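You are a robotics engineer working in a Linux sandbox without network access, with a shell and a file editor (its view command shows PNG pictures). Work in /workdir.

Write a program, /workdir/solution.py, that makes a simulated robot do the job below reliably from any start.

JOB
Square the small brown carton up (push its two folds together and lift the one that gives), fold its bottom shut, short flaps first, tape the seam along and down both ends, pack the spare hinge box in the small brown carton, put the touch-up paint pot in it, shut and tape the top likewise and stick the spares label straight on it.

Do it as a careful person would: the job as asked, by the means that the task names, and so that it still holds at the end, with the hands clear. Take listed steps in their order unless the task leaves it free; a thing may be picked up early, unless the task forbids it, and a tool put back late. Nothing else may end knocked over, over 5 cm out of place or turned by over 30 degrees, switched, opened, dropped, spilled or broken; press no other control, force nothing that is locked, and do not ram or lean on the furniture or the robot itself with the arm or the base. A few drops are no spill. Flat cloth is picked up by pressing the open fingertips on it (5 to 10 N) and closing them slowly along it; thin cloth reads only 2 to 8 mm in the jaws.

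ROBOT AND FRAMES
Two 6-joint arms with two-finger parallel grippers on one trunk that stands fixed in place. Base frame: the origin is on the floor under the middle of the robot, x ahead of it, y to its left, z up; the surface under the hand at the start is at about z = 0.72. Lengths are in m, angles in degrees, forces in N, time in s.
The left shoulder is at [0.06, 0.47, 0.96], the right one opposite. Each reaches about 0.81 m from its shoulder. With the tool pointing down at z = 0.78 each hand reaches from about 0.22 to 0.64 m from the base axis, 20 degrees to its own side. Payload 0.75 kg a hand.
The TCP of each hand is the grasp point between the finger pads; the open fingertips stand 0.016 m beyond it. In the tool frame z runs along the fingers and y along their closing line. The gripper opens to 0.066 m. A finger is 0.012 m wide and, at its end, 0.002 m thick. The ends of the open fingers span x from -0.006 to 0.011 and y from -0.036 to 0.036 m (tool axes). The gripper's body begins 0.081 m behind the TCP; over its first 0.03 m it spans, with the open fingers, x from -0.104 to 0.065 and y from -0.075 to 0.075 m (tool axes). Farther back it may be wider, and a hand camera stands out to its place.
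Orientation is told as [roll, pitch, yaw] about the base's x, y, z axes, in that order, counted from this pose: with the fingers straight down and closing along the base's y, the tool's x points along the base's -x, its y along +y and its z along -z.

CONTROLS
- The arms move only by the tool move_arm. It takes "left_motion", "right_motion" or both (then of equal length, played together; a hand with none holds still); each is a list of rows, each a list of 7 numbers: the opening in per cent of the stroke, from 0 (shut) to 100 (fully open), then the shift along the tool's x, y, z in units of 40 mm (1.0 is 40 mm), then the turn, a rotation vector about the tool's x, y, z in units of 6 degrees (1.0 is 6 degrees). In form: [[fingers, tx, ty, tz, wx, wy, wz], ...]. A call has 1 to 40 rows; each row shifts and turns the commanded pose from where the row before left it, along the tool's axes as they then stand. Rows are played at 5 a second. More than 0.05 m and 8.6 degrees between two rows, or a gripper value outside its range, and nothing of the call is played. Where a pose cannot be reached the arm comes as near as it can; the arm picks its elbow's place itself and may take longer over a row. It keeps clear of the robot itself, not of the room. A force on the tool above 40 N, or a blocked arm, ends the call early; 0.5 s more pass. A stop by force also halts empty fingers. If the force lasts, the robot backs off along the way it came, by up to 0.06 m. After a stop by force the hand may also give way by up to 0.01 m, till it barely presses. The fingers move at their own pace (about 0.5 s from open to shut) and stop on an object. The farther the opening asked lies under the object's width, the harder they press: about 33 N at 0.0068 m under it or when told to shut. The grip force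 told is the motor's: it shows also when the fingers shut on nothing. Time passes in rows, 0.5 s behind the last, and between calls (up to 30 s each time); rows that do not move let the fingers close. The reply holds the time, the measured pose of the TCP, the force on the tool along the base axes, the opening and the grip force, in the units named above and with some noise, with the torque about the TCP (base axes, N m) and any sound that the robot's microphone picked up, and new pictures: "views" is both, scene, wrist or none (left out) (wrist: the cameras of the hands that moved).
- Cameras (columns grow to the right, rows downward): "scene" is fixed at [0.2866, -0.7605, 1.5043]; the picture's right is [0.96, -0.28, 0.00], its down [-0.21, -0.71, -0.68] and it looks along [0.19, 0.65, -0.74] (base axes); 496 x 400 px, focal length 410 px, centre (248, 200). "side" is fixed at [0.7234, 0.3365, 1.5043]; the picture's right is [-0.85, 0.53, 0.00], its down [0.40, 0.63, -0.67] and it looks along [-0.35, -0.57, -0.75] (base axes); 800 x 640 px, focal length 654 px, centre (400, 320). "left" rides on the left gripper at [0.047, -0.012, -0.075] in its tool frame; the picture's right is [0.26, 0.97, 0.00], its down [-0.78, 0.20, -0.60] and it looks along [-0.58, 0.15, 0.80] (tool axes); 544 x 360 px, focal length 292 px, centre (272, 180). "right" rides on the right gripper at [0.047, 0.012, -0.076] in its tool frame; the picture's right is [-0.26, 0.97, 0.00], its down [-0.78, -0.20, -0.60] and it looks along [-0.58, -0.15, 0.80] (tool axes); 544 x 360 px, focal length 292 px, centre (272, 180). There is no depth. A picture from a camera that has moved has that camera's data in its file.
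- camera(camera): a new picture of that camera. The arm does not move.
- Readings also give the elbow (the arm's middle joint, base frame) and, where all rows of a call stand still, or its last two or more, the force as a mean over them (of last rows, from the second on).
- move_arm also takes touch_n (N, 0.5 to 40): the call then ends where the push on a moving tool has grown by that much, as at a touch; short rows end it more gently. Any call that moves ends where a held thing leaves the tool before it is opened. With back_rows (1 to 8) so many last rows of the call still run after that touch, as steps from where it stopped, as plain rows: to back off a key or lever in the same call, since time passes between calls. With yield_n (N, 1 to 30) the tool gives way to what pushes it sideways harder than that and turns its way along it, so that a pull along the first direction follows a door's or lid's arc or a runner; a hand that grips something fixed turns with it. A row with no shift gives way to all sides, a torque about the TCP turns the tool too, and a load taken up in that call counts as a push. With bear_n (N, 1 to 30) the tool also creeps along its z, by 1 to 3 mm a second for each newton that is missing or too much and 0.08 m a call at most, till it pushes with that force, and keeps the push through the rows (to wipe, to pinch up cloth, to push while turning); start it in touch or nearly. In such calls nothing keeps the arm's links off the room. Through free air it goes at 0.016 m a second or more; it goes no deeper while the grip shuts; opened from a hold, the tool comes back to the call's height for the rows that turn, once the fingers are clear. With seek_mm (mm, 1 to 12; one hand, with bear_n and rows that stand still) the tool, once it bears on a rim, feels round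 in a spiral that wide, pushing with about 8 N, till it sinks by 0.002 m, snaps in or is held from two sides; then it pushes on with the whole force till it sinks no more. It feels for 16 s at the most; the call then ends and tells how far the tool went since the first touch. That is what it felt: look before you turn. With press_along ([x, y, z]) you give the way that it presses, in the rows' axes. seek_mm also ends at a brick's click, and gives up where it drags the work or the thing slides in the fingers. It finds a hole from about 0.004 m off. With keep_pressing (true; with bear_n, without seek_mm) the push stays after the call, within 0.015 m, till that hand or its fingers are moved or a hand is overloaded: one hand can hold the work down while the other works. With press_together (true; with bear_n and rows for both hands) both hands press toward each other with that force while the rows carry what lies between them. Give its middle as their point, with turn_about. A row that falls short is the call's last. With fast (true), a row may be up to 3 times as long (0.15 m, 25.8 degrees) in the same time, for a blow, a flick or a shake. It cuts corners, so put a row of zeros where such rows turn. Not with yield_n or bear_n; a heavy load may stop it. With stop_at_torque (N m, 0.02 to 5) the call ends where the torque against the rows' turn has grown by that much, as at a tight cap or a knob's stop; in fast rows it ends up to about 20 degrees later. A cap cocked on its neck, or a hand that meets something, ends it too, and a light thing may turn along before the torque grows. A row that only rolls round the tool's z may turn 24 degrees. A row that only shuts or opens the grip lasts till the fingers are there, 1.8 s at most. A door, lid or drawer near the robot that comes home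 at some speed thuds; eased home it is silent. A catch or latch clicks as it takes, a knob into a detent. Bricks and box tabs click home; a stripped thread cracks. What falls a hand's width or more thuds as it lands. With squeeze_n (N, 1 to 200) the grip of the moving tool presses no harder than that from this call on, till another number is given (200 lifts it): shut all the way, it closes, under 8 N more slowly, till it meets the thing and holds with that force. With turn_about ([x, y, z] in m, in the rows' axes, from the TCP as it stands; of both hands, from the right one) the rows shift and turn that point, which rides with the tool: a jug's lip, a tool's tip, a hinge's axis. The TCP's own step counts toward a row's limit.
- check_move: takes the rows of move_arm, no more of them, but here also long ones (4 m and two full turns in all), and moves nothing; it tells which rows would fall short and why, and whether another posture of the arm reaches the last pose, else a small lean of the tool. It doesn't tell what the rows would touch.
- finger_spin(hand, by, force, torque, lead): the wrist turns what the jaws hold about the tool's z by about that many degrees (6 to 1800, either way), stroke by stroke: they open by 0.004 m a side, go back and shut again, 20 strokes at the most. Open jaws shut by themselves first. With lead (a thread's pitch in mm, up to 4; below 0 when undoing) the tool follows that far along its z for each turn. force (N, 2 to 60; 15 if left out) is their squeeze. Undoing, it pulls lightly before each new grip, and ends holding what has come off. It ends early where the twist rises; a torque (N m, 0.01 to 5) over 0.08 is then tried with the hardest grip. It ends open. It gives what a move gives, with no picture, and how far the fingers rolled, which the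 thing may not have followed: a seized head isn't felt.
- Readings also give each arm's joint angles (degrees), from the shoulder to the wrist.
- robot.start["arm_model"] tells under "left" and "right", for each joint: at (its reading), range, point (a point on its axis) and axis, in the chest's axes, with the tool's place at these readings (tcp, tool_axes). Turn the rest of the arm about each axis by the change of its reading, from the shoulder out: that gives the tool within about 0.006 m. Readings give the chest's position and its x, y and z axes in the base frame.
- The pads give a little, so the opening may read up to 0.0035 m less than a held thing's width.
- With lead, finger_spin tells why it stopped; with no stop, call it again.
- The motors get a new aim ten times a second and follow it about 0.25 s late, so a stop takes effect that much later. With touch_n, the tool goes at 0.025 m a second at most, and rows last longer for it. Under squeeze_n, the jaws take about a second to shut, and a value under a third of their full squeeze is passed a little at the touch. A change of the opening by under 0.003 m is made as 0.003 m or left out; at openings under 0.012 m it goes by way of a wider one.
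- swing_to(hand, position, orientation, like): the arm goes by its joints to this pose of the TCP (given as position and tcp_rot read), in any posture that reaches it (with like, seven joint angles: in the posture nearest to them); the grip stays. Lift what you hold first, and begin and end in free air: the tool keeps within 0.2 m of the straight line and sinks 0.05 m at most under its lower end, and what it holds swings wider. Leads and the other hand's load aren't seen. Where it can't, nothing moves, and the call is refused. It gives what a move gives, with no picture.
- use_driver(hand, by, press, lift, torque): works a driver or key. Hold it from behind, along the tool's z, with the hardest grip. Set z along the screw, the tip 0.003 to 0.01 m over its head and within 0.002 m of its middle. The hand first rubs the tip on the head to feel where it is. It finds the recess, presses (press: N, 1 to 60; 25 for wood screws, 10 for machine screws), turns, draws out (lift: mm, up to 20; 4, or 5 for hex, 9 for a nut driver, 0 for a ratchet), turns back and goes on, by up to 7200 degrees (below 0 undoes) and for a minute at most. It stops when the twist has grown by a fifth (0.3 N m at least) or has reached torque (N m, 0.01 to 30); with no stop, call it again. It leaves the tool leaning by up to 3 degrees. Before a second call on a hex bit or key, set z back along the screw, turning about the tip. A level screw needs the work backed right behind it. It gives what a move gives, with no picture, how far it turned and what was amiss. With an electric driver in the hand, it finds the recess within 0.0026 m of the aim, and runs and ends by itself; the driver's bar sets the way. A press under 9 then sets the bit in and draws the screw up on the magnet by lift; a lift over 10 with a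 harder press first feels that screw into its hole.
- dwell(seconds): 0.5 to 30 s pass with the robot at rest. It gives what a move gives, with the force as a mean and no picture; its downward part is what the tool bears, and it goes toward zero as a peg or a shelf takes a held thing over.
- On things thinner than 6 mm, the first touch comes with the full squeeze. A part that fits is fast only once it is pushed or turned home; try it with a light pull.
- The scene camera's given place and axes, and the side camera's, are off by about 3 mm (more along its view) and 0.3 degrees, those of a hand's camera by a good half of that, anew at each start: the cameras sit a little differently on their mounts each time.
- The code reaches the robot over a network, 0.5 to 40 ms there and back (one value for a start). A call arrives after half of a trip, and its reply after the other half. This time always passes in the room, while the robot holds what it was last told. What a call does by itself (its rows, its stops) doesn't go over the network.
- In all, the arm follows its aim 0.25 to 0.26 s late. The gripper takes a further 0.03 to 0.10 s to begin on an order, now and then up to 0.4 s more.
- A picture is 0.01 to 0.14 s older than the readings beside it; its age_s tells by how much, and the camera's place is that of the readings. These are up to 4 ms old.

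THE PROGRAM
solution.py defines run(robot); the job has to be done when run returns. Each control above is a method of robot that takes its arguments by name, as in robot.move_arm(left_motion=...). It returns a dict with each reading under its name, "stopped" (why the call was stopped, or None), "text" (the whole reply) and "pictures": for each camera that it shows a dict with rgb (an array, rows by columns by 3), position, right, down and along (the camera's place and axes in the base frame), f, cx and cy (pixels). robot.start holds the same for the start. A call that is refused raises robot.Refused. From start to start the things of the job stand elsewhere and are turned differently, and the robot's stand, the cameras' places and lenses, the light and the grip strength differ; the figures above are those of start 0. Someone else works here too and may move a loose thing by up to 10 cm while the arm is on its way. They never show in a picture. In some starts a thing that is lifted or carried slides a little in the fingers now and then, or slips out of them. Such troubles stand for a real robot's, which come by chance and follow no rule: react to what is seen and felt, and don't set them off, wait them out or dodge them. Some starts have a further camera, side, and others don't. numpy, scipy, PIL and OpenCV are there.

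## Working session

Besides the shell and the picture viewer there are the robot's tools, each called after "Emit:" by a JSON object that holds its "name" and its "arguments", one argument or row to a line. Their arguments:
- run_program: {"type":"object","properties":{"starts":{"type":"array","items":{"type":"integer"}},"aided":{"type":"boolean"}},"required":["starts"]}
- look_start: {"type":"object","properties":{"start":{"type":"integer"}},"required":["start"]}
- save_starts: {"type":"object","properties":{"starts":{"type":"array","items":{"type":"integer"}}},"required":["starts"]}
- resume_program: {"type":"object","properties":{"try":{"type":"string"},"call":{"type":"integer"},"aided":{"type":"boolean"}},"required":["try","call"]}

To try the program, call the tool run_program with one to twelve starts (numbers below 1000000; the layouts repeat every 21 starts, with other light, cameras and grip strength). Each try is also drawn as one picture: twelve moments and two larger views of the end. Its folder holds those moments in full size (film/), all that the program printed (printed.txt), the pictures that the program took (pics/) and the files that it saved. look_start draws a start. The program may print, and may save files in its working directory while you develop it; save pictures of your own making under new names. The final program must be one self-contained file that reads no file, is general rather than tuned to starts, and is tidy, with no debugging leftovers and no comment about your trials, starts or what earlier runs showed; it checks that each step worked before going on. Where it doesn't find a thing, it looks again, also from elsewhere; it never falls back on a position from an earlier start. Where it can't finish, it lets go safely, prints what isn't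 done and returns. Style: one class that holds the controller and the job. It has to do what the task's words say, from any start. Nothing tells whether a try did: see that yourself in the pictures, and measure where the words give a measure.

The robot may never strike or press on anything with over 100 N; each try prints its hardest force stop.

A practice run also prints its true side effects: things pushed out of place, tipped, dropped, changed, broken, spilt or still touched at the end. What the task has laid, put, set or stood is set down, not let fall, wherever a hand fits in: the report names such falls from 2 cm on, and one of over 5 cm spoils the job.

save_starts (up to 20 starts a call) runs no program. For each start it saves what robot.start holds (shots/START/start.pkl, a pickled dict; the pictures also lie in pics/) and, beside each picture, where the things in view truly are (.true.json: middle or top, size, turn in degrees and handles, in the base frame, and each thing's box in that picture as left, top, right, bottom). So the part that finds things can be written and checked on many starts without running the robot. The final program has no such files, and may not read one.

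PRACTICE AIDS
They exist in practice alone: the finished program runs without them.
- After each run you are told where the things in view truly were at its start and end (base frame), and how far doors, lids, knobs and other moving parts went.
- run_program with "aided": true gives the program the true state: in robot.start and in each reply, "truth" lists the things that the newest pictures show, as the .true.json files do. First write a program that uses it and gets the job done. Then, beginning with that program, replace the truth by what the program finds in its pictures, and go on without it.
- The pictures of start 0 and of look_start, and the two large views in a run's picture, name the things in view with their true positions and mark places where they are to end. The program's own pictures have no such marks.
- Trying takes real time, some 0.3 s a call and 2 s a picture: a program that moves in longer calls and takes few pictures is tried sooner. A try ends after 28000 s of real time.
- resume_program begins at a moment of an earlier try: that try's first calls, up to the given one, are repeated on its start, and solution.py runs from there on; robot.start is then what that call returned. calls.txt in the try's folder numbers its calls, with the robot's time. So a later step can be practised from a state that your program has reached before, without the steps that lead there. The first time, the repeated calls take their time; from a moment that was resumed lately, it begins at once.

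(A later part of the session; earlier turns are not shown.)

```bash
cd /workdir && ls -la . src dev && wc -l src/*.py dev/*.py
```

```text
.:
total 112
drwxr-xr-x  9 agent agent  4096 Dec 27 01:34 .
drwxr-xr-x 22 root  root   4096 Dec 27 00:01 ..
-rwxr-xr-x  1 agent agent    64 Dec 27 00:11 b.sh
drwxr-xr-x  2 agent agent  4096 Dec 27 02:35 dev
-rwxr-xr-x  1 agent agent  2492 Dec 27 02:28 dry.py
-rwxr-xr-x  1 agent agent   648 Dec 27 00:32 mk.py
drwxr-xr-x  2 agent agent  4096 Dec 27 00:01 pics
drwxr-xr-x 49 agent agent  4096 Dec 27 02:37 runs
drwxr-xr-x 22 agent agent  4096 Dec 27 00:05 shots
-rw-r--r--  1 agent agent 52194 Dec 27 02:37 solution.py
drwxr-xr-x  2 agent agent  4096 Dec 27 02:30 src
drwxr-xr-x  3 agent agent  4096 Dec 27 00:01 start0
drwxr-xr-x  2 agent agent  4096 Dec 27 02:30 tmp
-rw-r--r--  1 agent agent   906 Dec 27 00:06 tools_montage.py

dev:
total 156
drwxr-xr-x 2 agent agent 4096 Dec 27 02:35 .
drwxr-xr-x 9 agent agent 4096 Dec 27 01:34 ..
-rw-r--r-- 1 agent agent 2986 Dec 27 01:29 car.py
-rw-r--r-- 1 agent agent 2310 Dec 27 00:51 dev.py
-rw-r--r-- 1 agent agent 1069 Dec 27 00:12 e1.py
-rw-r--r-- 1 agent agent 1396 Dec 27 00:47 e10.py
-rw-r--r-- 1 agent agent  234 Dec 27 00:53 e11.py
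-rw-r--r-- 1 agent agent 1102 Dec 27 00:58 e12.py
-rw-r--r-- 1 agent agent  845 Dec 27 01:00 e13.py
-rw-r--r-- 1 agent agent 1151 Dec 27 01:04 e14.py
-rw-r--r-- 1 agent agent  445 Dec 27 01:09 e15.py
-rw-r--r-- 1 agent agent   31 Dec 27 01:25 e16.py
-rw-r--r-- 1 agent agent  644 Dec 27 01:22 e17.py
-rw-r--r-- 1 agent agent 1803 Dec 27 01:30 e18.py
-rw-r--r-- 1 agent agent  931 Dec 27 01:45 e19.py
-rw-r--r-- 1 agent agent  910 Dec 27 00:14 e2.py
-rw-r--r-- 1 agent agent 1022 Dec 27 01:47 e20.py
-rw-r--r-- 1 agent agent  949 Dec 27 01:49 e21.py
-rw-r--r-- 1 agent agent  605 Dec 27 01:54 e22.py
-rw-r--r-- 1 agent agent  653 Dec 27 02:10 e23.py
-rw-r--r-- 1 agent agent  221 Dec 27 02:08 e24.py
-rw-r--r-- 1 agent agent  825 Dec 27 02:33 e25.py
-rw-r--r-- 1 agent agent 1574 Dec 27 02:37 e26.py
-rw-r--r-- 1 agent agent  595 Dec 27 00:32 e3.py
-rw-r--r-- 1 agent agent 1281 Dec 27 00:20 e4.py
-rw-r--r-- 1 agent agent  804 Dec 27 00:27 e5.py
-rw-r--r-- 1 agent agent  717 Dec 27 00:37 e6.py
-rw-r--r-- 1 agent agent  843 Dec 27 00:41 e7.py
-rw-r--r-- 1 agent agent 1316 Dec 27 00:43 e8.py
-rw-r--r-- 1 agent agent 2301 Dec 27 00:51 e9.py
-rw-r--r-- 1 agent agent  349 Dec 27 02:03 fold.py
-rw-r--r-- 1 agent agent 2471 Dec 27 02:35 gun.py
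-rw-r--r-- 1 agent agent 3325 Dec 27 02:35 lf.py
-rw-r--r-- 1 agent agent 6440 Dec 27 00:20 lib.py
-rw-r--r-- 1 agent agent 2014 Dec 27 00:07 lib0.py
-rw-r--r-- 1 agent agent 2088 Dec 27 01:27 sq.py
-rw-r--r-- 1 agent agent  862 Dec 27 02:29 tape.py
-rw-r--r-- 1 agent agent 1153 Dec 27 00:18 vis0.py

src:
total 44
drwxr-xr-x 2 agent agent  4096 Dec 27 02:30 .
drwxr-xr-x 9 agent agent  4096 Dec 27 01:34 ..
-rw-r--r-- 1 agent agent  5213 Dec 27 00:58 a_geom.py
-rw-r--r-- 1 agent agent  4091 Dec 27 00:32 b_cam.py
-rw-r--r-- 1 agent agent  1775 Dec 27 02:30 c_body.py
-rw-r--r-- 1 agent agent 17080 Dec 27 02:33 m_ctl.py
  165 src/a_geom.py
   90 src/b_cam.py
   42 src/c_body.py
  329 src/m_ctl.py
   47 dev/car.py
   38 dev/dev.py
   16 dev/e1.py
   26 dev/e10.py
    5 dev/e11.py
   18 dev/e12.py
   17 dev/e13.py
   20 dev/e14.py
    9 dev/e15.py
    2 dev/e16.py
   13 dev/e17.py
   26 dev/e18.py
   14 dev/e19.py
   15 dev/e2.py
   17 dev/e20.py
   16 dev/e21.py
    9 dev/e22.py
    7 dev/e23.py
    5 dev/e24.py
   10 dev/e25.py
   22 dev/e26.py
   13 dev/e3.py
   21 dev/e4.py
   10 dev/e5.py
   15 dev/e6.py
   18 dev/e7.py
   24 dev/e8.py
   37 dev/e9.py
    5 dev/fold.py
   48 dev/gun.py
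   53 dev/lf.py
  127 dev/lib.py
   43 dev/lib0.py
   34 dev/sq.py
    9 dev/tape.py
   22 dev/vis0.py
 1457 total
```

```bash
cd /workdir && cat src/a_geom.py src/b_cam.py src/c_body.py
```

```text
"""Make up, pack, tape and label the small brown carton with two arms."""
import itertools

import cv2
import numpy as np
from scipy import ndimage
from scipy.optimize import least_squares
from scipy.spatial.transform import Rotation

HANDS = ('left', 'right')
X, Y, Z = np.eye(3)
TABLE = 0.72


# ---------------------------------------------------------------- geometry

def vec(*a):
    return np.array(a, float)


def norm(v):
    return float(np.linalg.norm(v))


def unit(v):
    v = np.asarray(v, float)
    return v / np.linalg.norm(v)


def cosd(a):
    return np.cos(np.radians(a))


def sind(a):
    return np.sin(np.radians(a))


def wrap(a, period=360.0):
    return (a + period / 2) % period - period / 2


def heading(v):
    return float(np.degrees(np.arctan2(v[1], v[0])))


def rotvec(v):
    """Rotation matrix of a rotation vector in radians."""
    return cv2.Rodrigues(np.asarray(v, float))[0]


def rot(axis, degrees):
    return rotvec(axis * (np.radians(degrees) / norm(axis)))


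def log_rot(R):
    return Rotation.from_matrix(R).as_rotvec()


def angle_between(Ra, Rb):
    return float(np.degrees(np.arccos(np.clip((np.sum(Ra * Rb) - 1) / 2, -1, 1))))


def frame(z, x=None, y=None):
    """Axes with the given z, and x or y as near to the given direction as can be."""
    z = unit(z)
    if y is None:
        x = unit(np.asarray(x, float) - z * np.dot(x, z))
        return np.column_stack([x, np.cross(z, x), z])
    y = unit(np.asarray(y, float) - z * np.dot(y, z))
    return np.column_stack([np.cross(y, z), y, z])


# -------------------------------------------------------------------- arms

DOWN = np.diag([-1.0, 1.0, -1.0])
SHOULDER = {'left': vec(0.06, 0.47, 0.96), 'right': vec(0.06, -0.47, 0.96)}
JOINT_SIGN = {'left': vec(-1, 1, 1, -1, 1, -1), 'right': vec(1, 1, 1, 1, 1, 1)}
JOINT_LOW = vec(-175, -104, 2, -175, -105, -175)
JOINT_HIGH = vec(175, 70, 178, 175, 126, 175)
UPPER_ARM = vec(0.0595, 0, 0.3)
FOREARM = 0.3
WRIST_TO_TCP = 0.1998
TIP = 0.016
CAMERA_MOUNT = {
    'left': (vec(0.0468, -0.0124, -0.0753), frame([-0.577, 0.153, 0.802], x=[0.256, 0.967, 0])),
    'right': (vec(0.0468, 0.0124, -0.0757), frame([-0.577, -0.153, 0.802], x=[-0.256, 0.967, 0])),
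}


def links(hand, q, error=None):
    """TCP, tool axes, elbow and wrist at the joint readings q.

    error: joint offsets (degrees), shift (mm) and tilt (degrees) of the arm's foot, link lengths (mm).
    """
    shoulder, upper, forearm, R = SHOULDER[hand], UPPER_ARM, FOREARM, np.eye(3)
    if error is not None:
        q = q + error[:6]
        shoulder = shoulder + error[6:9] * 1e-3
        R = rotvec(np.radians([error[9], error[10], 0]))
        upper, forearm = upper + vec(error[11], 0, error[12]) * 1e-3, forearm + error[13] * 1e-3
    q = np.asarray(q, float) * JOINT_SIGN[hand]
    R = R @ rot(Z, q[0]) @ rot(Y, q[1])
    elbow = shoulder + R @ upper
    R = R @ rot(Y, q[2])
    wrist = elbow + R[:, 2] * forearm
    R = R @ rot(Z, q[3]) @ rot(Y, q[4]) @ rot(Z, q[5])
    return wrist + R[:, 2] * WRIST_TO_TCP, R, elbow, wrist


def fk(hand, q, error=None):
    return links(hand, q, error)[:2]


def corrected(hand, q, error, p, R):
    """The true pose of something on the tool that the motors read as (p, R)."""
    (p_read, R_read), (p_true, R_true) = fk(hand, q), fk(hand, q, error)
    turn = R_true @ R_read.T
    return p_true + turn @ (p - p_read), turn @ R


def ik_all(hand, p, R):
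    """Both wrist postures for a pose (elbow up); none where it is out of reach."""
    w = p - R[:, 2] * WRIST_TO_TCP - SHOULDER[hand]
    upper = norm(UPPER_ARM)
    lean = np.degrees(np.arctan2(UPPER_ARM[0], UPPER_ARM[2]))
    c = (w @ w - upper ** 2 - FOREARM ** 2) / (2 * upper * FOREARM)
    if abs(c) > 1:
        return []
    bend = np.degrees(np.arccos(c))
    q1, q3 = heading(w), bend + lean
    q2 = np.degrees(np.arctan2(np.hypot(w[0], w[1]), w[2])
                    - np.arctan2(FOREARM * sind(bend), upper + FOREARM * cosd(bend))) - lean
    M = (rot(Z, q1) @ rot(Y, q2 + q3)).T @ R
    q5 = np.degrees(np.arccos(np.clip(M[2, 2], -1, 1)))
    q4, q6 = heading(M[:, 2]), heading([-M[2, 0], M[2, 1]])
    return [vec(q1, q2, q3, q4, q5, q6) * JOINT_SIGN[hand],
            vec(q1, q2, q3, wrap(q4 + 180), -q5, wrap(q6 + 180)) * JOINT_SIGN[hand]]


def ik(hand, p, R, near, error):
    """The joint readings, in the posture nearest to near, that truly bring the tool to a pose; or None."""
    aim_p, aim_R, q = p, R, near + error[:6]
    for _ in range(3):
        choices = ik_all(hand, aim_p, aim_R)
        if not choices:
            return None
        q = min(choices, key=lambda c: np.abs(c - q).sum())
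        got_p, got_R = fk(hand, q - error[:6], error)
        aim_p, aim_R = aim_p + p - got_p, R @ got_R.T @ aim_R
    return q - error[:6]


def joint_torques(hand, q, force, point):
    """The torques with which the joints exert a force at a point given in the tool's axes."""
    def place(angles):
        p, R = fk(hand, angles)
        return p + R @ point
    here = place(q)
    return np.array([(place(q + e * 0.01) - here) @ force for e in np.eye(6)]) / np.radians(0.01)


def joint_margin(q):
    return min((q - JOINT_LOW).min(), (JOINT_HIGH - q).min())


# ----------------------------------------------------------------- cameras

# Where the open fingers lie in the right hand's picture, in units of the focal length from its centre.
FINGER_SHADOWS = [[(-0.3, -0.19), (-0.26, -0.06), (-0.4, 0.9), (-1.3, 0.9), (-1.3, 0.3)],
                  [(0.27, -0.36), (1.3, -0.3), (1.3, 0.9), (0.85, 0.9), (0.27, -0.2)]]


def project(view, points):
    """Pixel coordinates (pixel centres at whole numbers) of base-frame points."""
    d = (np.asarray(points, float) - view['p']) @ view['R']
    return d[..., :2] / np.maximum(d[..., 2:], 1e-3) * view['f'] + view['c']


def rays(view, pixels):
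    d = (np.asarray(pixels, float) - view['c']) / view['f']
    return np.concatenate([d, np.ones_like(d[..., :1])], -1) @ view['R'].T


def on_level(view, pixels, z):
    """Where the rays through these pixels meet the height z."""
    d = rays(view, pixels)
    return view['p'] + d * (z - view['p'][2]) / np.minimum(d[..., 2:], -1e-3)


def make_view(name, picture, q=None):
    """A picture with its camera's data, the joint readings and the mask of what the fingers leave free."""
    rgb = np.ascontiguousarray(picture['rgb'])
    view = dict(name=name, rgb=rgb, q=q, f=picture['f'], c=vec(picture['cx'], picture['cy']) - 0.5,
                p0=np.array(picture['position'], float), R0=frame(picture['along'], x=picture['right']),
                free=np.ones(rgb.shape[:2], np.uint8))
    view['p'], view['R'] = view['p0'], view['R0']
    if name in HANDS:
        mirror = vec(1 if name == 'right' else -1, 1)
        for shadow in FINGER_SHADOWS:
            cv2.fillPoly(view['free'], [np.int32(np.array(shadow) * mirror * view['f'] + view['c'])], 0)
    return view


def camera_pose(view, error):
    """A camera's true pose, given its mounting error and, for a hand's camera, the arm's errors."""
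    p, R = view['p0'], view['R0']
    if view['q'] is not None:
        p, R = corrected(view['name'], view['q'], error[6:], p, R)
    return p + R @ error[:3] * 1e-3, R @ rotvec(np.radians(error[3:6]))


def features(view):
    if 'features' not in view:
        grey = cv2.cvtColor(view['rgb'], cv2.COLOR_RGB2GRAY)
        grey = cv2.createCLAHE(2.0, (4, 4)).apply(cv2.GaussianBlur(grey, (0, 0), 0.6))
        sift = cv2.SIFT_create(1500, contrastThreshold=0.02, enable_precise_upscale=True)
        points, descriptors = sift.detectAndCompute(grey, view['free'])
        if descriptors is None:
            points, descriptors = [], np.zeros((0, 128), np.float32)
        view['features'] = (np.array([k.pt for k in points]).reshape(-1, 2),
                            np.sqrt(descriptors / (descriptors.sum(1, keepdims=True) + 1e-6)))
    return view['features']


def epipolar_error(a, b, da, db):
    """How far, in pixels, rays da from view a and db from view b miss each other."""
    base = b['p'] - a['p']
    na, nb = np.cross(base, da), np.cross(base, db)
    spread = (np.sum((na @ b['R'][:, :2]) ** 2, -1) / b['f'] ** 2
              + np.sum((nb @ a['R'][:, :2]) ** 2, -1) / a['f'] ** 2)
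    return np.sum(na * db, -1) / np.sqrt(spread + 1e-18)


def match(a, b, gate):
    """Pixel pairs that look alike in two views and lie within gate pixels of each other's epipolar line."""
    (pa, fa), (pb, fb) = features(a), features(b)
    if min(len(pa), len(pb)) < 3:
        return pa[:0], pb[:0]
    distance = np.sqrt(np.maximum(2 - 2 * fa @ fb.T, 0))
    best = distance.argmin(1)
    two = np.partition(distance, 1, axis=1)[:, :2]
    keep = (distance.argmin(0)[best] == np.arange(len(pa))) & (two[:, 0] < 0.85 * two[:, 1]) & (two[:, 0] < 0.5)
    pa, pb = pa[keep], pb[best[keep]]
    keep = np.abs(epipolar_error(a, b, rays(a, pa), rays(b, pb))) < gate
    return pa[keep], pb[keep]


def triangulate(a, b, pa, pb):
    da, db = rays(a, pa), rays(b, pb)
    n = np.cross(da, db)
    base, area = b['p'] - a['p'], np.sum(n * n, -1) + 1e-12
    ta, tb = np.sum(np.cross(base, db) * n, -1) / area, np.sum(np.cross(base, da) * n, -1) / area
    return (a['p'] + da * ta[:, None] + b['p'] + db * tb[:, None]) / 2, np.minimum(ta, tb)




# ------------------------------------------------------------------ clearance

def hand_balls(opening):
    """Balls (x, y, z, radius) in the tool's axes that cover the gripper."""
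    balls = [(0.047, 0, -0.08, 0.028), (-0.07, 0, -0.135, 0.048), (0, 0, -0.15, 0.045), (0, 0, -0.2, 0.05),
             (0, 0, -0.095, 0.035)]
    for side in (1, -1):
        y = side * opening / 2
        balls += [(0, y + side * 0.002, 0.011, 0.006), (0, y + side * 0.007, -0.008, 0.013),
                  (0, y + side * 0.014, -0.04, 0.024), (0, side * 0.05, -0.09, 0.035)]
    return np.array(balls)


def arm_balls(hand, q, error, on_tool):
    p, R, elbow, wrist = links(hand, q, error)
    forearm = [(*(wrist + (elbow - wrist) * k), 0.048) for k in (0.25, 0.5, 0.75, 1.0)]
    return np.vstack([np.column_stack([p + on_tool[:, :3] @ R.T, on_tool[:, 3]]), forearm])


def block(centre, size, yaw=0.0):
    """An obstacle: its middle, its half sizes and its axes."""
    return np.asarray(centre, float), np.asarray(size, float) / 2, rot(Z, yaw)


def gap_to_blocks(balls, blocks):
    gap = 1.0
    for centre, half, R in blocks:
        d = np.abs((balls[:, :3] - centre) @ R) - half
        gap = min(gap, (np.linalg.norm(np.maximum(d, 0), axis=1) + np.minimum(d.max(1), 0) - balls[:, 3]).min())
    return gap


def gap_between(a, b):
    return (np.linalg.norm(a[:, None, :3] - b[None, :, :3], axis=2) - a[:, None, 3] - b[None, :, 3]).min()


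# The table, the robot's plinth, its two arm columns and the mast between them.
FIXTURES = [block((0.5, 0, TABLE - 0.5), (3, 3, 1)), block((-0.025, 0, 0.73), (0.4, 1.3, 0.2)),
            block((0.06, 0.47, 0.9), (0.11, 0.11, 0.2)), block((0.06, -0.47, 0.9), (0.11, 0.11, 0.2)),
            block((-0.21, 0, 1.2), (0.08, 0.08, 0.9))]
```

```bash
cd /workdir && cat src/m_ctl.py
```

```text
# ------------------------------------------------------------ the controller

# Spread of the unknowns: camera mount (mm, degrees), then the arm's errors as links() takes them.
ARM_SPREAD = vec(*[1.7] * 3, *[0.17] * 3, 1.2, 0.6, 0.8, 3, 2, 3, 3, 3, 2, 0.25, 0.25, 1.5, 1.5, 1.5)
ERROR_SPREAD = {'left': ARM_SPREAD, 'right': ARM_SPREAD, 'scene': vec(3, 3, 6, 0.3, 0.3, 0.3)}
# The joints come to rest this far from their aim: always the same way (sag), and against their motion.
SAG = {'left': vec(0, 0.45, 0.15, 0, 0.1, 0), 'right': vec(0, 0.45, 0.15, 0, 0.1, 0)}
STIFFNESS = vec(1.0, 3.2, 3.2, 1.0, 1.0, 1.0)
FRICTION = vec(0.03, 0.65, 0.5, 0.35, 0.22, 0.18)
SURVEY = {
    'left': [(63, 16, 94, -14, 58, 2), (64, 10, 81, -21, 83, -8), (22, 40, 45, 23, 110, -53),
             (29, -16, 104, 4, 72, -68), (-4, 1, 122, 79, 85, 6), (-2, 22, 83, 75, 94, 41),
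             (53, 2, 106, 4, 30, 128), (52, 12, 98, 0, 72, 40)],
    'right': [(43, -15, 108, -2, 70, 91), (31, -16, 138, 48, 33, 27), (-25, 27, 75, 72, 105, 56),
              (-49, -15, 124, 61, 102, 10), (31, 47, 40, -5, 109, -29), (54, -3, 114, -55, 94, -40),
              (-17, -33, 121, 2, 68, -97), (0, -8, 112, 0, 78, -5)],
}
PARK = vec(15, -25, 100, 0, 90, 0)
OPEN, SHUT = 100.0, 0.0


class Job:
    """Controller and job. Poses are true poses (p, R) in the base frame; the arms' errors are calibrated out."""

    def __init__(self, robot):
        self.robot = robot
        self.reply = robot.start
        self.error = {name: np.zeros(len(spread)) for name, spread in ERROR_SPREAD.items()}
        self.grip = {hand: OPEN for hand in HANDS}
        self.command, self.goal, self.trim, self.way, self.press = {}, {}, {}, {}, {}
        self.load = {hand: (0.0, np.zeros(3)) for hand in HANDS}
        self.carried = {hand: np.zeros((0, 4)) for hand in HANDS}
        self.point = {hand: Z * TIP for hand in HANDS}
        self.blocks = {}
        for hand in HANDS:
            self.start_from_reading(hand)

    # ----- readings

    def call(self, control, **arguments):
        reply = getattr(self.robot, control)(**arguments)
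        if 'left_position' in reply:
            self.reply = reply
        return reply

    def joints(self, hand):
        return np.delete(np.array(self.reply[hand + '_joint angles'], float), 2)

    def read_pose(self, hand):
        turn = Rotation.from_euler('xyz', self.reply[hand + '_tcp_rot'], degrees=True).as_matrix()
        return np.array(self.reply[hand + '_position'], float), turn @ DOWN

    def pose(self, hand):
        """Where the tool truly is."""
        return corrected(hand, self.joints(hand), self.error[hand][6:], *self.read_pose(hand))

    def aim(self, hand):
        """Where the tool was last sent."""
        return fk(hand, self.goal[hand], self.error[hand][6:])

    def opening(self, hand):
        return self.reply[hand + '_opening']

    def force(self, hand):
        return np.array(self.reply[hand + '_wrist_force'], float)

    def start_from_reading(self, hand):
        self.command[hand] = self.read_pose(hand)
        self.goal[hand] = self.joints(hand)
        self.trim[hand] = np.zeros(6)
        self.way[hand] = np.zeros(6)
        self.press[hand] = np.zeros(3)

    # ----- motion

    def solve(self, hand, pose, near=None):
        q = ik(hand, pose[0], pose[1], self.goal[hand] if near is None else near, self.error[hand][6:])
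        if q is None or joint_margin(q) < 1:
            raise RuntimeError(f'the {hand} hand cannot reach {np.round(pose[0], 3)} {q if q is None else q.round()}')
        return q

    def room(self, hand, q, poses):
        """How freely, in degrees, the joints go from q through these poses; below 0 where they cannot."""
        at, room = fk(hand, q, self.error[hand][6:]), joint_margin(q)
        for pose in poses:
            for between in self.line(at, pose, self.steps(at, pose, 1.0)):
                new = ik(hand, *between, q, self.error[hand][6:])
                if new is None:
                    return -99
                room, q = min(room, joint_margin(new), 60 - np.abs(new - q).max()), new
            at = pose
        return room

    def posture(self, hand, poses):
        """Joint readings for the first pose, in a wrist posture that lasts through the others."""
        choices = [ik(hand, *poses[0], q, self.error[hand][6:]) for q in ik_all(hand, *poses[0])]
        choices = [(self.room(hand, q, poses[1:]), q) for q in choices if q is not None]
        if not choices or max(room for room, q in choices) < 1:
            raise RuntimeError(f'the {hand} hand cannot reach {np.round(poses[0][0], 3)} {[(round(r), q.round()) for r, q in choices]}')
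        return max(choices, key=lambda c: min(c[0], 15) - np.abs(c[1] - self.goal[hand]).max() / 30)[1]

    @staticmethod
    def line(a, b, n):
        turn = log_rot(a[1].T @ b[1])
        return [(a[0] + (b[0] - a[0]) * k / n, a[1] @ rotvec(turn * k / n)) for k in range(1, n + 1)]

    @staticmethod
    def steps(a, b, speed):
        """How many rows the way from pose a to pose b takes; at speed 1 a row is 30 mm or 6.5 degrees."""
        return max(1, int(np.ceil(max(norm(b[0] - a[0]) / 0.03, angle_between(a[1], b[1]) / 6.5) / speed - 1e-3)))

    def by_joints(self, hand, q_from, q_to, speed=1.0):
        poses = [fk(hand, q_from + (q_to - q_from) * k / 8) for k in range(9)]
        pace = max(max(norm(b[0] - a[0]) / 0.03, angle_between(a[1], b[1]) / 6.5) for a, b in zip(poses, poses[1:]))
        n = max(1, int(np.ceil(max(pace * 8, np.abs(q_to - q_from).max() / 10) / speed)))
        return [q_from + (q_to - q_from) * k / n for k in range(1, n + 1)]

    def by_lines(self, ways, speed=1.0):
        """Joint rows along straight lines through the poses of ways {hand: poses}, the hands in step."""
        rows = {hand: [] for hand in ways}
        at = {hand: self.aim(hand) for hand in ways}
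        for leg in range(max(len(poses) for poses in ways.values())):
            to = {hand: poses[min(leg, len(poses) - 1)] for hand, poses in ways.items()}
            n = max(self.steps(at[hand], to[hand], speed) for hand in ways)
            for hand in ways:
                for pose in self.line(at[hand], to[hand], n):
                    last = rows[hand][-1] if rows[hand] else self.goal[hand]
                    q = self.solve(hand, pose, last)
                    if np.abs(q - last).max() > 75:
                        raise RuntimeError(f'the {hand} wrist would flip over at {np.round(pose[0], 3)}')
                    rows[hand].append(q)
            at = to
        return rows

    def lead(self, hand, q, press):
        """How far the soft joints must be aimed ahead to bear their load and to press (N, tool axes)."""
        weight, centre = self.load[hand]
        torques = np.zeros(6)
        if weight:
            torques += joint_torques(hand, q, Z * weight, centre)
        if press.any():
            torques += joint_torques(hand, q, fk(hand, q)[1] @ press, self.point[hand])
        return torques / STIFFNESS - SAG[hand] + self.trim[hand]

    def play(self, rows, grip=None, press=None, rest=0, **options):
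        """Plays joint rows {hand: [q]}, aiming ahead of sag and friction. Tells whether they all ran.

        press {hand: force in the tool's axes} is reached over the first rows and lasts till it is changed.
        """
        self.grip.update(grip or {})
        before = dict(self.press)
        self.press.update(press or {})
        count = max(len(qs) for qs in rows.values()) + rest
        motions, states = {}, {}
        for hand, qs in rows.items():
            (p0, R0), q0, way = self.command[hand], self.goal[hand], self.way[hand]
            motions[hand], states[hand] = [], []
            for k, q in enumerate(list(qs) + [qs[-1] if len(qs) else q0] * (count - len(qs))):
                way = np.clip(way + (q - q0) / 0.3, -1, 1)
                force = before[hand] + (self.press[hand] - before[hand]) * min(1, (k + 1) / min(count, 4))
                p, R = fk(hand, q + self.lead(hand, q, force) + FRICTION * way) if len(qs) else (p0, R0)
                shift, turn = R0.T @ (p - p0), np.degrees(log_rot(R0.T @ R))
                shift, turn = shift * min(1, 0.049 / (norm(shift) + 1e-9)), turn * min(1, 8.5 / (norm(turn) + 1e-9))
                motions[hand].append([self.grip[hand], *(shift / 0.04).tolist(), *(turn / 6).tolist()])
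                p0, R0, q0 = p0 + R0 @ shift, R0 @ rotvec(np.radians(turn)), q
                states[hand].append(((p0, R0), q0, way))
        for first in range(0, count, 40):
            last = min(first + 40, count) - 1
            for hand in rows:
                self.command[hand], self.goal[hand], self.way[hand] = states[hand][last]
            reply = self.call('move_arm', **{hand + '_motion': motions[hand][first:last + 1] for hand in rows},
                              **options)
            if reply['stopped'] or 'out of reach' in reply['text']:
                for hand in HANDS if reply['stopped'] else rows:
                    self.start_from_reading(hand)
                return False
        return True

    def move(self, speed=1.0, left=None, right=None, **options):
        """Moves one hand or both along straight lines; each is given a pose or a list of poses."""
        ways = {hand: way if isinstance(way, list) else [way]
                for hand, way in zip(HANDS, (left, right)) if way is not None}
        return self.play(self.by_lines(ways, speed), **options)

    def shift(self, hand, step, speed=1.0, **options):
        p, R = self.aim(hand)
        return self.move(speed, **{hand: (p + step, R)}, **options)

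    def swing(self, left=None, right=None, speed=1.0, **options):
        """Moves one hand or both by their joints, in free air: to joint readings, to a pose,
        or to the first of a list of poses that are to follow."""
        rows = {}
        for hand, to in zip(HANDS, (left, right)):
            if to is not None:
                self.trim[hand] = np.zeros(6)
                q = to if isinstance(to, np.ndarray) else self.posture(hand, to if isinstance(to, list) else [to])
                rows[hand] = self.by_joints(hand, self.goal[hand], q, speed)
        return self.play(rows, **options)

    def balls(self, hand, q):
        return arm_balls(hand, q, self.error[hand][6:], np.vstack([hand_balls(0.066), self.carried[hand]]))

    def clearance(self, hand, q, other=None):
        """The least gap between this arm at joint readings q and the room, the things and the other arm."""
        other_hand = HANDS[hand == 'left']
        balls = self.balls(hand, q)
        return min(gap_to_blocks(balls, FIXTURES + list(self.blocks.values())),
                   gap_between(balls, self.balls(other_hand, self.goal[other_hand] if other is None else other)))

    def route(self, hand, q_to):
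        """Joint readings by way of which the arm gets to q_to with room to spare; or None."""
        q_from = self.goal[hand]
        ends = [(q, self.clearance(hand, q)) for q in (q_from, q_to)]

        def free(a, b):
            n = int(np.abs(b - a).max() / 4) + 2
            for k in sorted(range(1, n), key=lambda k: k % 4):
                q = a + (b - a) * k / n
                need = min([0.03] + [gap - 0.004 + 0.001 * np.abs(q - end).max() for end, gap in ends])
                if self.clearance(hand, q) < need:
                    return False
            return True

        def raised(q, by):
            return np.clip(q + vec(-0.4 * by * np.sign(q[0]), -by, 0, 0, 0, 0), JOINT_LOW + 2, JOINT_HIGH - 2)

        ways = [[]] + [[raised((q_from + q_to) / 2, by)] for by in (10, 20, 35)]
        ways += [[raised(q_from, by), raised(q_to, by)] for by in (10, 20, 35, 50)]
        ways += [[vec(*PARK[:3], *q_from[3:]), vec(*PARK[:3], *q_to[3:])],
                 [raised(q_from, 20), vec(*PARK[:3], *q_from[3:]), vec(*PARK[:3], *q_to[3:]), raised(q_to, 20)]]
        random = np.random.default_rng(0)
        ways += [[raised(q + random.normal(size=6) * vec(12, 8, 15, 25, 25, 25), 20) for q in (q_from, q_to)]
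                 for _ in range(150)]
        for way in ways:
            stops = [q_from]
            for q in way + [q_to]:
                a = stops[-1]
                if a[4] * q[4] < 0:  # the wrist passes its straight posture with the other joints at rest
                    middle = a + (q - a) * a[4] / (a[4] - q[4])
                    stops += [middle + vec(0, 0, 0, 0, bend * np.sign(a[4]), 0) for bend in (14, -18)]
                stops.append(q)
            if all(free(a, b) for a, b in zip(stops, stops[1:])):
                return stops
        return None

    def travel(self, left=None, right=None, speed=1.2, **options):
        """Like swing, but round whatever is in the way; one arm after the other."""
        targets = {hand: to if isinstance(to, np.ndarray) else self.posture(hand, to if isinstance(to, list) else [to])
                   for hand, to in zip(HANDS, (left, right)) if to is not None}
        grip = options.pop('grip', {})
        for hand in sorted(targets, key=lambda hand: -self.clearance(hand, targets[hand])):
            stops = self.route(hand, targets[hand])
            if stops is None:
                raise RuntimeError(f'the {hand} arm finds no free way')
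            self.trim[hand] = np.zeros(6)
            rows = []
            for a, b in zip(stops, stops[1:]):
                rows += list(np.linspace(a, b, 5)[1:]) if a[4] * b[4] < 0 else self.by_joints(hand, a, b, speed)
            if not self.play({hand: rows}, grip={hand: grip.get(hand, self.grip[hand])}, **options):
                raise RuntimeError(f'the {hand} arm was stopped on its way')

    def settle(self, *hands, within=0.0015):
        """Makes up for what the soft joints lag behind their goal. For use in free air."""
        for _ in range(3):
            off = [hand for hand in hands if norm(self.pose(hand)[0] - self.aim(hand)[0]) > within
                   or angle_between(self.pose(hand)[1], self.aim(hand)[1]) > 1.0]
            if not off:
                break
            for hand in off:
                lag = np.clip(self.goal[hand] - self.joints(hand), -2, 2)
                lag[np.abs(lag) < 0.08] = 0
                self.trim[hand] = np.clip(self.trim[hand] + 0.9 * lag, -2, 2)
                self.way[hand] = np.clip(self.way[hand] + lag / 0.3, -1, 1)
            self.play({hand: [self.goal[hand]] for hand in off}, rest=1)

    def fingers(self, left=None, right=None, **options):
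        grip = {hand: value for hand, value in zip(HANDS, (left, right)) if value is not None}
        self.play({hand: [] for hand in grip}, grip=grip, rest=3, **options)

    # ----- cameras

    def placed(self, view):
        view['p'], view['R'] = camera_pose(view, self.error[view['name']])
        return view

    def look(self, name):
        picture = self.call('camera', camera=name)['pictures'][name]
        return self.placed(make_view(name, picture, self.joints(name) if name in HANDS else None))

    def survey(self):
        """Pictures of the table from many postures of both arms."""
        views = []
        for k, (left, right) in enumerate(zip(SURVEY['left'], SURVEY['right'])):
            self.swing(vec(*left), vec(*right), speed=1.2, rest=2)
            views += [self.look(hand) for hand in HANDS]
            if k == 3:
                views.append(self.look('scene'))
        return views

    def calibrate(self, views, extra=None):
        """Finds the errors of the arms and cameras that make the pictures agree with each other.

        extra() may give further residuals, in units of their spread, that depend on the views' poses.
        """
        names = list(ERROR_SPREAD)
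        spread = np.concatenate([ERROR_SPREAD[name] for name in names])
        cuts = np.cumsum([len(ERROR_SPREAD[name]) for name in names])[:-1]
        pairs = [(a, b, *match(a, b, 6 if extra else 50)) for a, b in itertools.combinations(views, 2)]
        pairs = [pair for pair in pairs if len(pair[2]) >= 6]

        def residuals(x):
            self.error = dict(zip(names, np.split(x, cuts)))
            for view in views:
                self.placed(view)
            misses = [epipolar_error(a, b, rays(a, pa), rays(b, pb)) for a, b, pa, pb in pairs]
            return np.concatenate(misses + [extra() if extra else []])

        x = np.concatenate([self.error[name] for name in names])
        for scale in (1, 1) if extra else (20, 10, 5, 2.5, 1.5, 1, 1):
            r = residuals(x)
            jacobian = np.array([(residuals(x + e * 1e-3) - r) / 1e-3 for e in np.eye(len(x))]).T
            step = np.zeros(len(x))
            for _ in range(8):
                weight = 1 / (1 + ((r + jacobian @ step) / scale) ** 2) ** 2 / max(scale, 1.5) ** 2
                step = -np.linalg.solve(jacobian.T @ (jacobian * weight[:, None]) + np.diag(spread ** -2.0),
                                        jacobian.T @ (weight * r) + x / spread ** 2)
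            x = x + step
        return int(np.sum(np.abs(residuals(x)) < 1.5))
```

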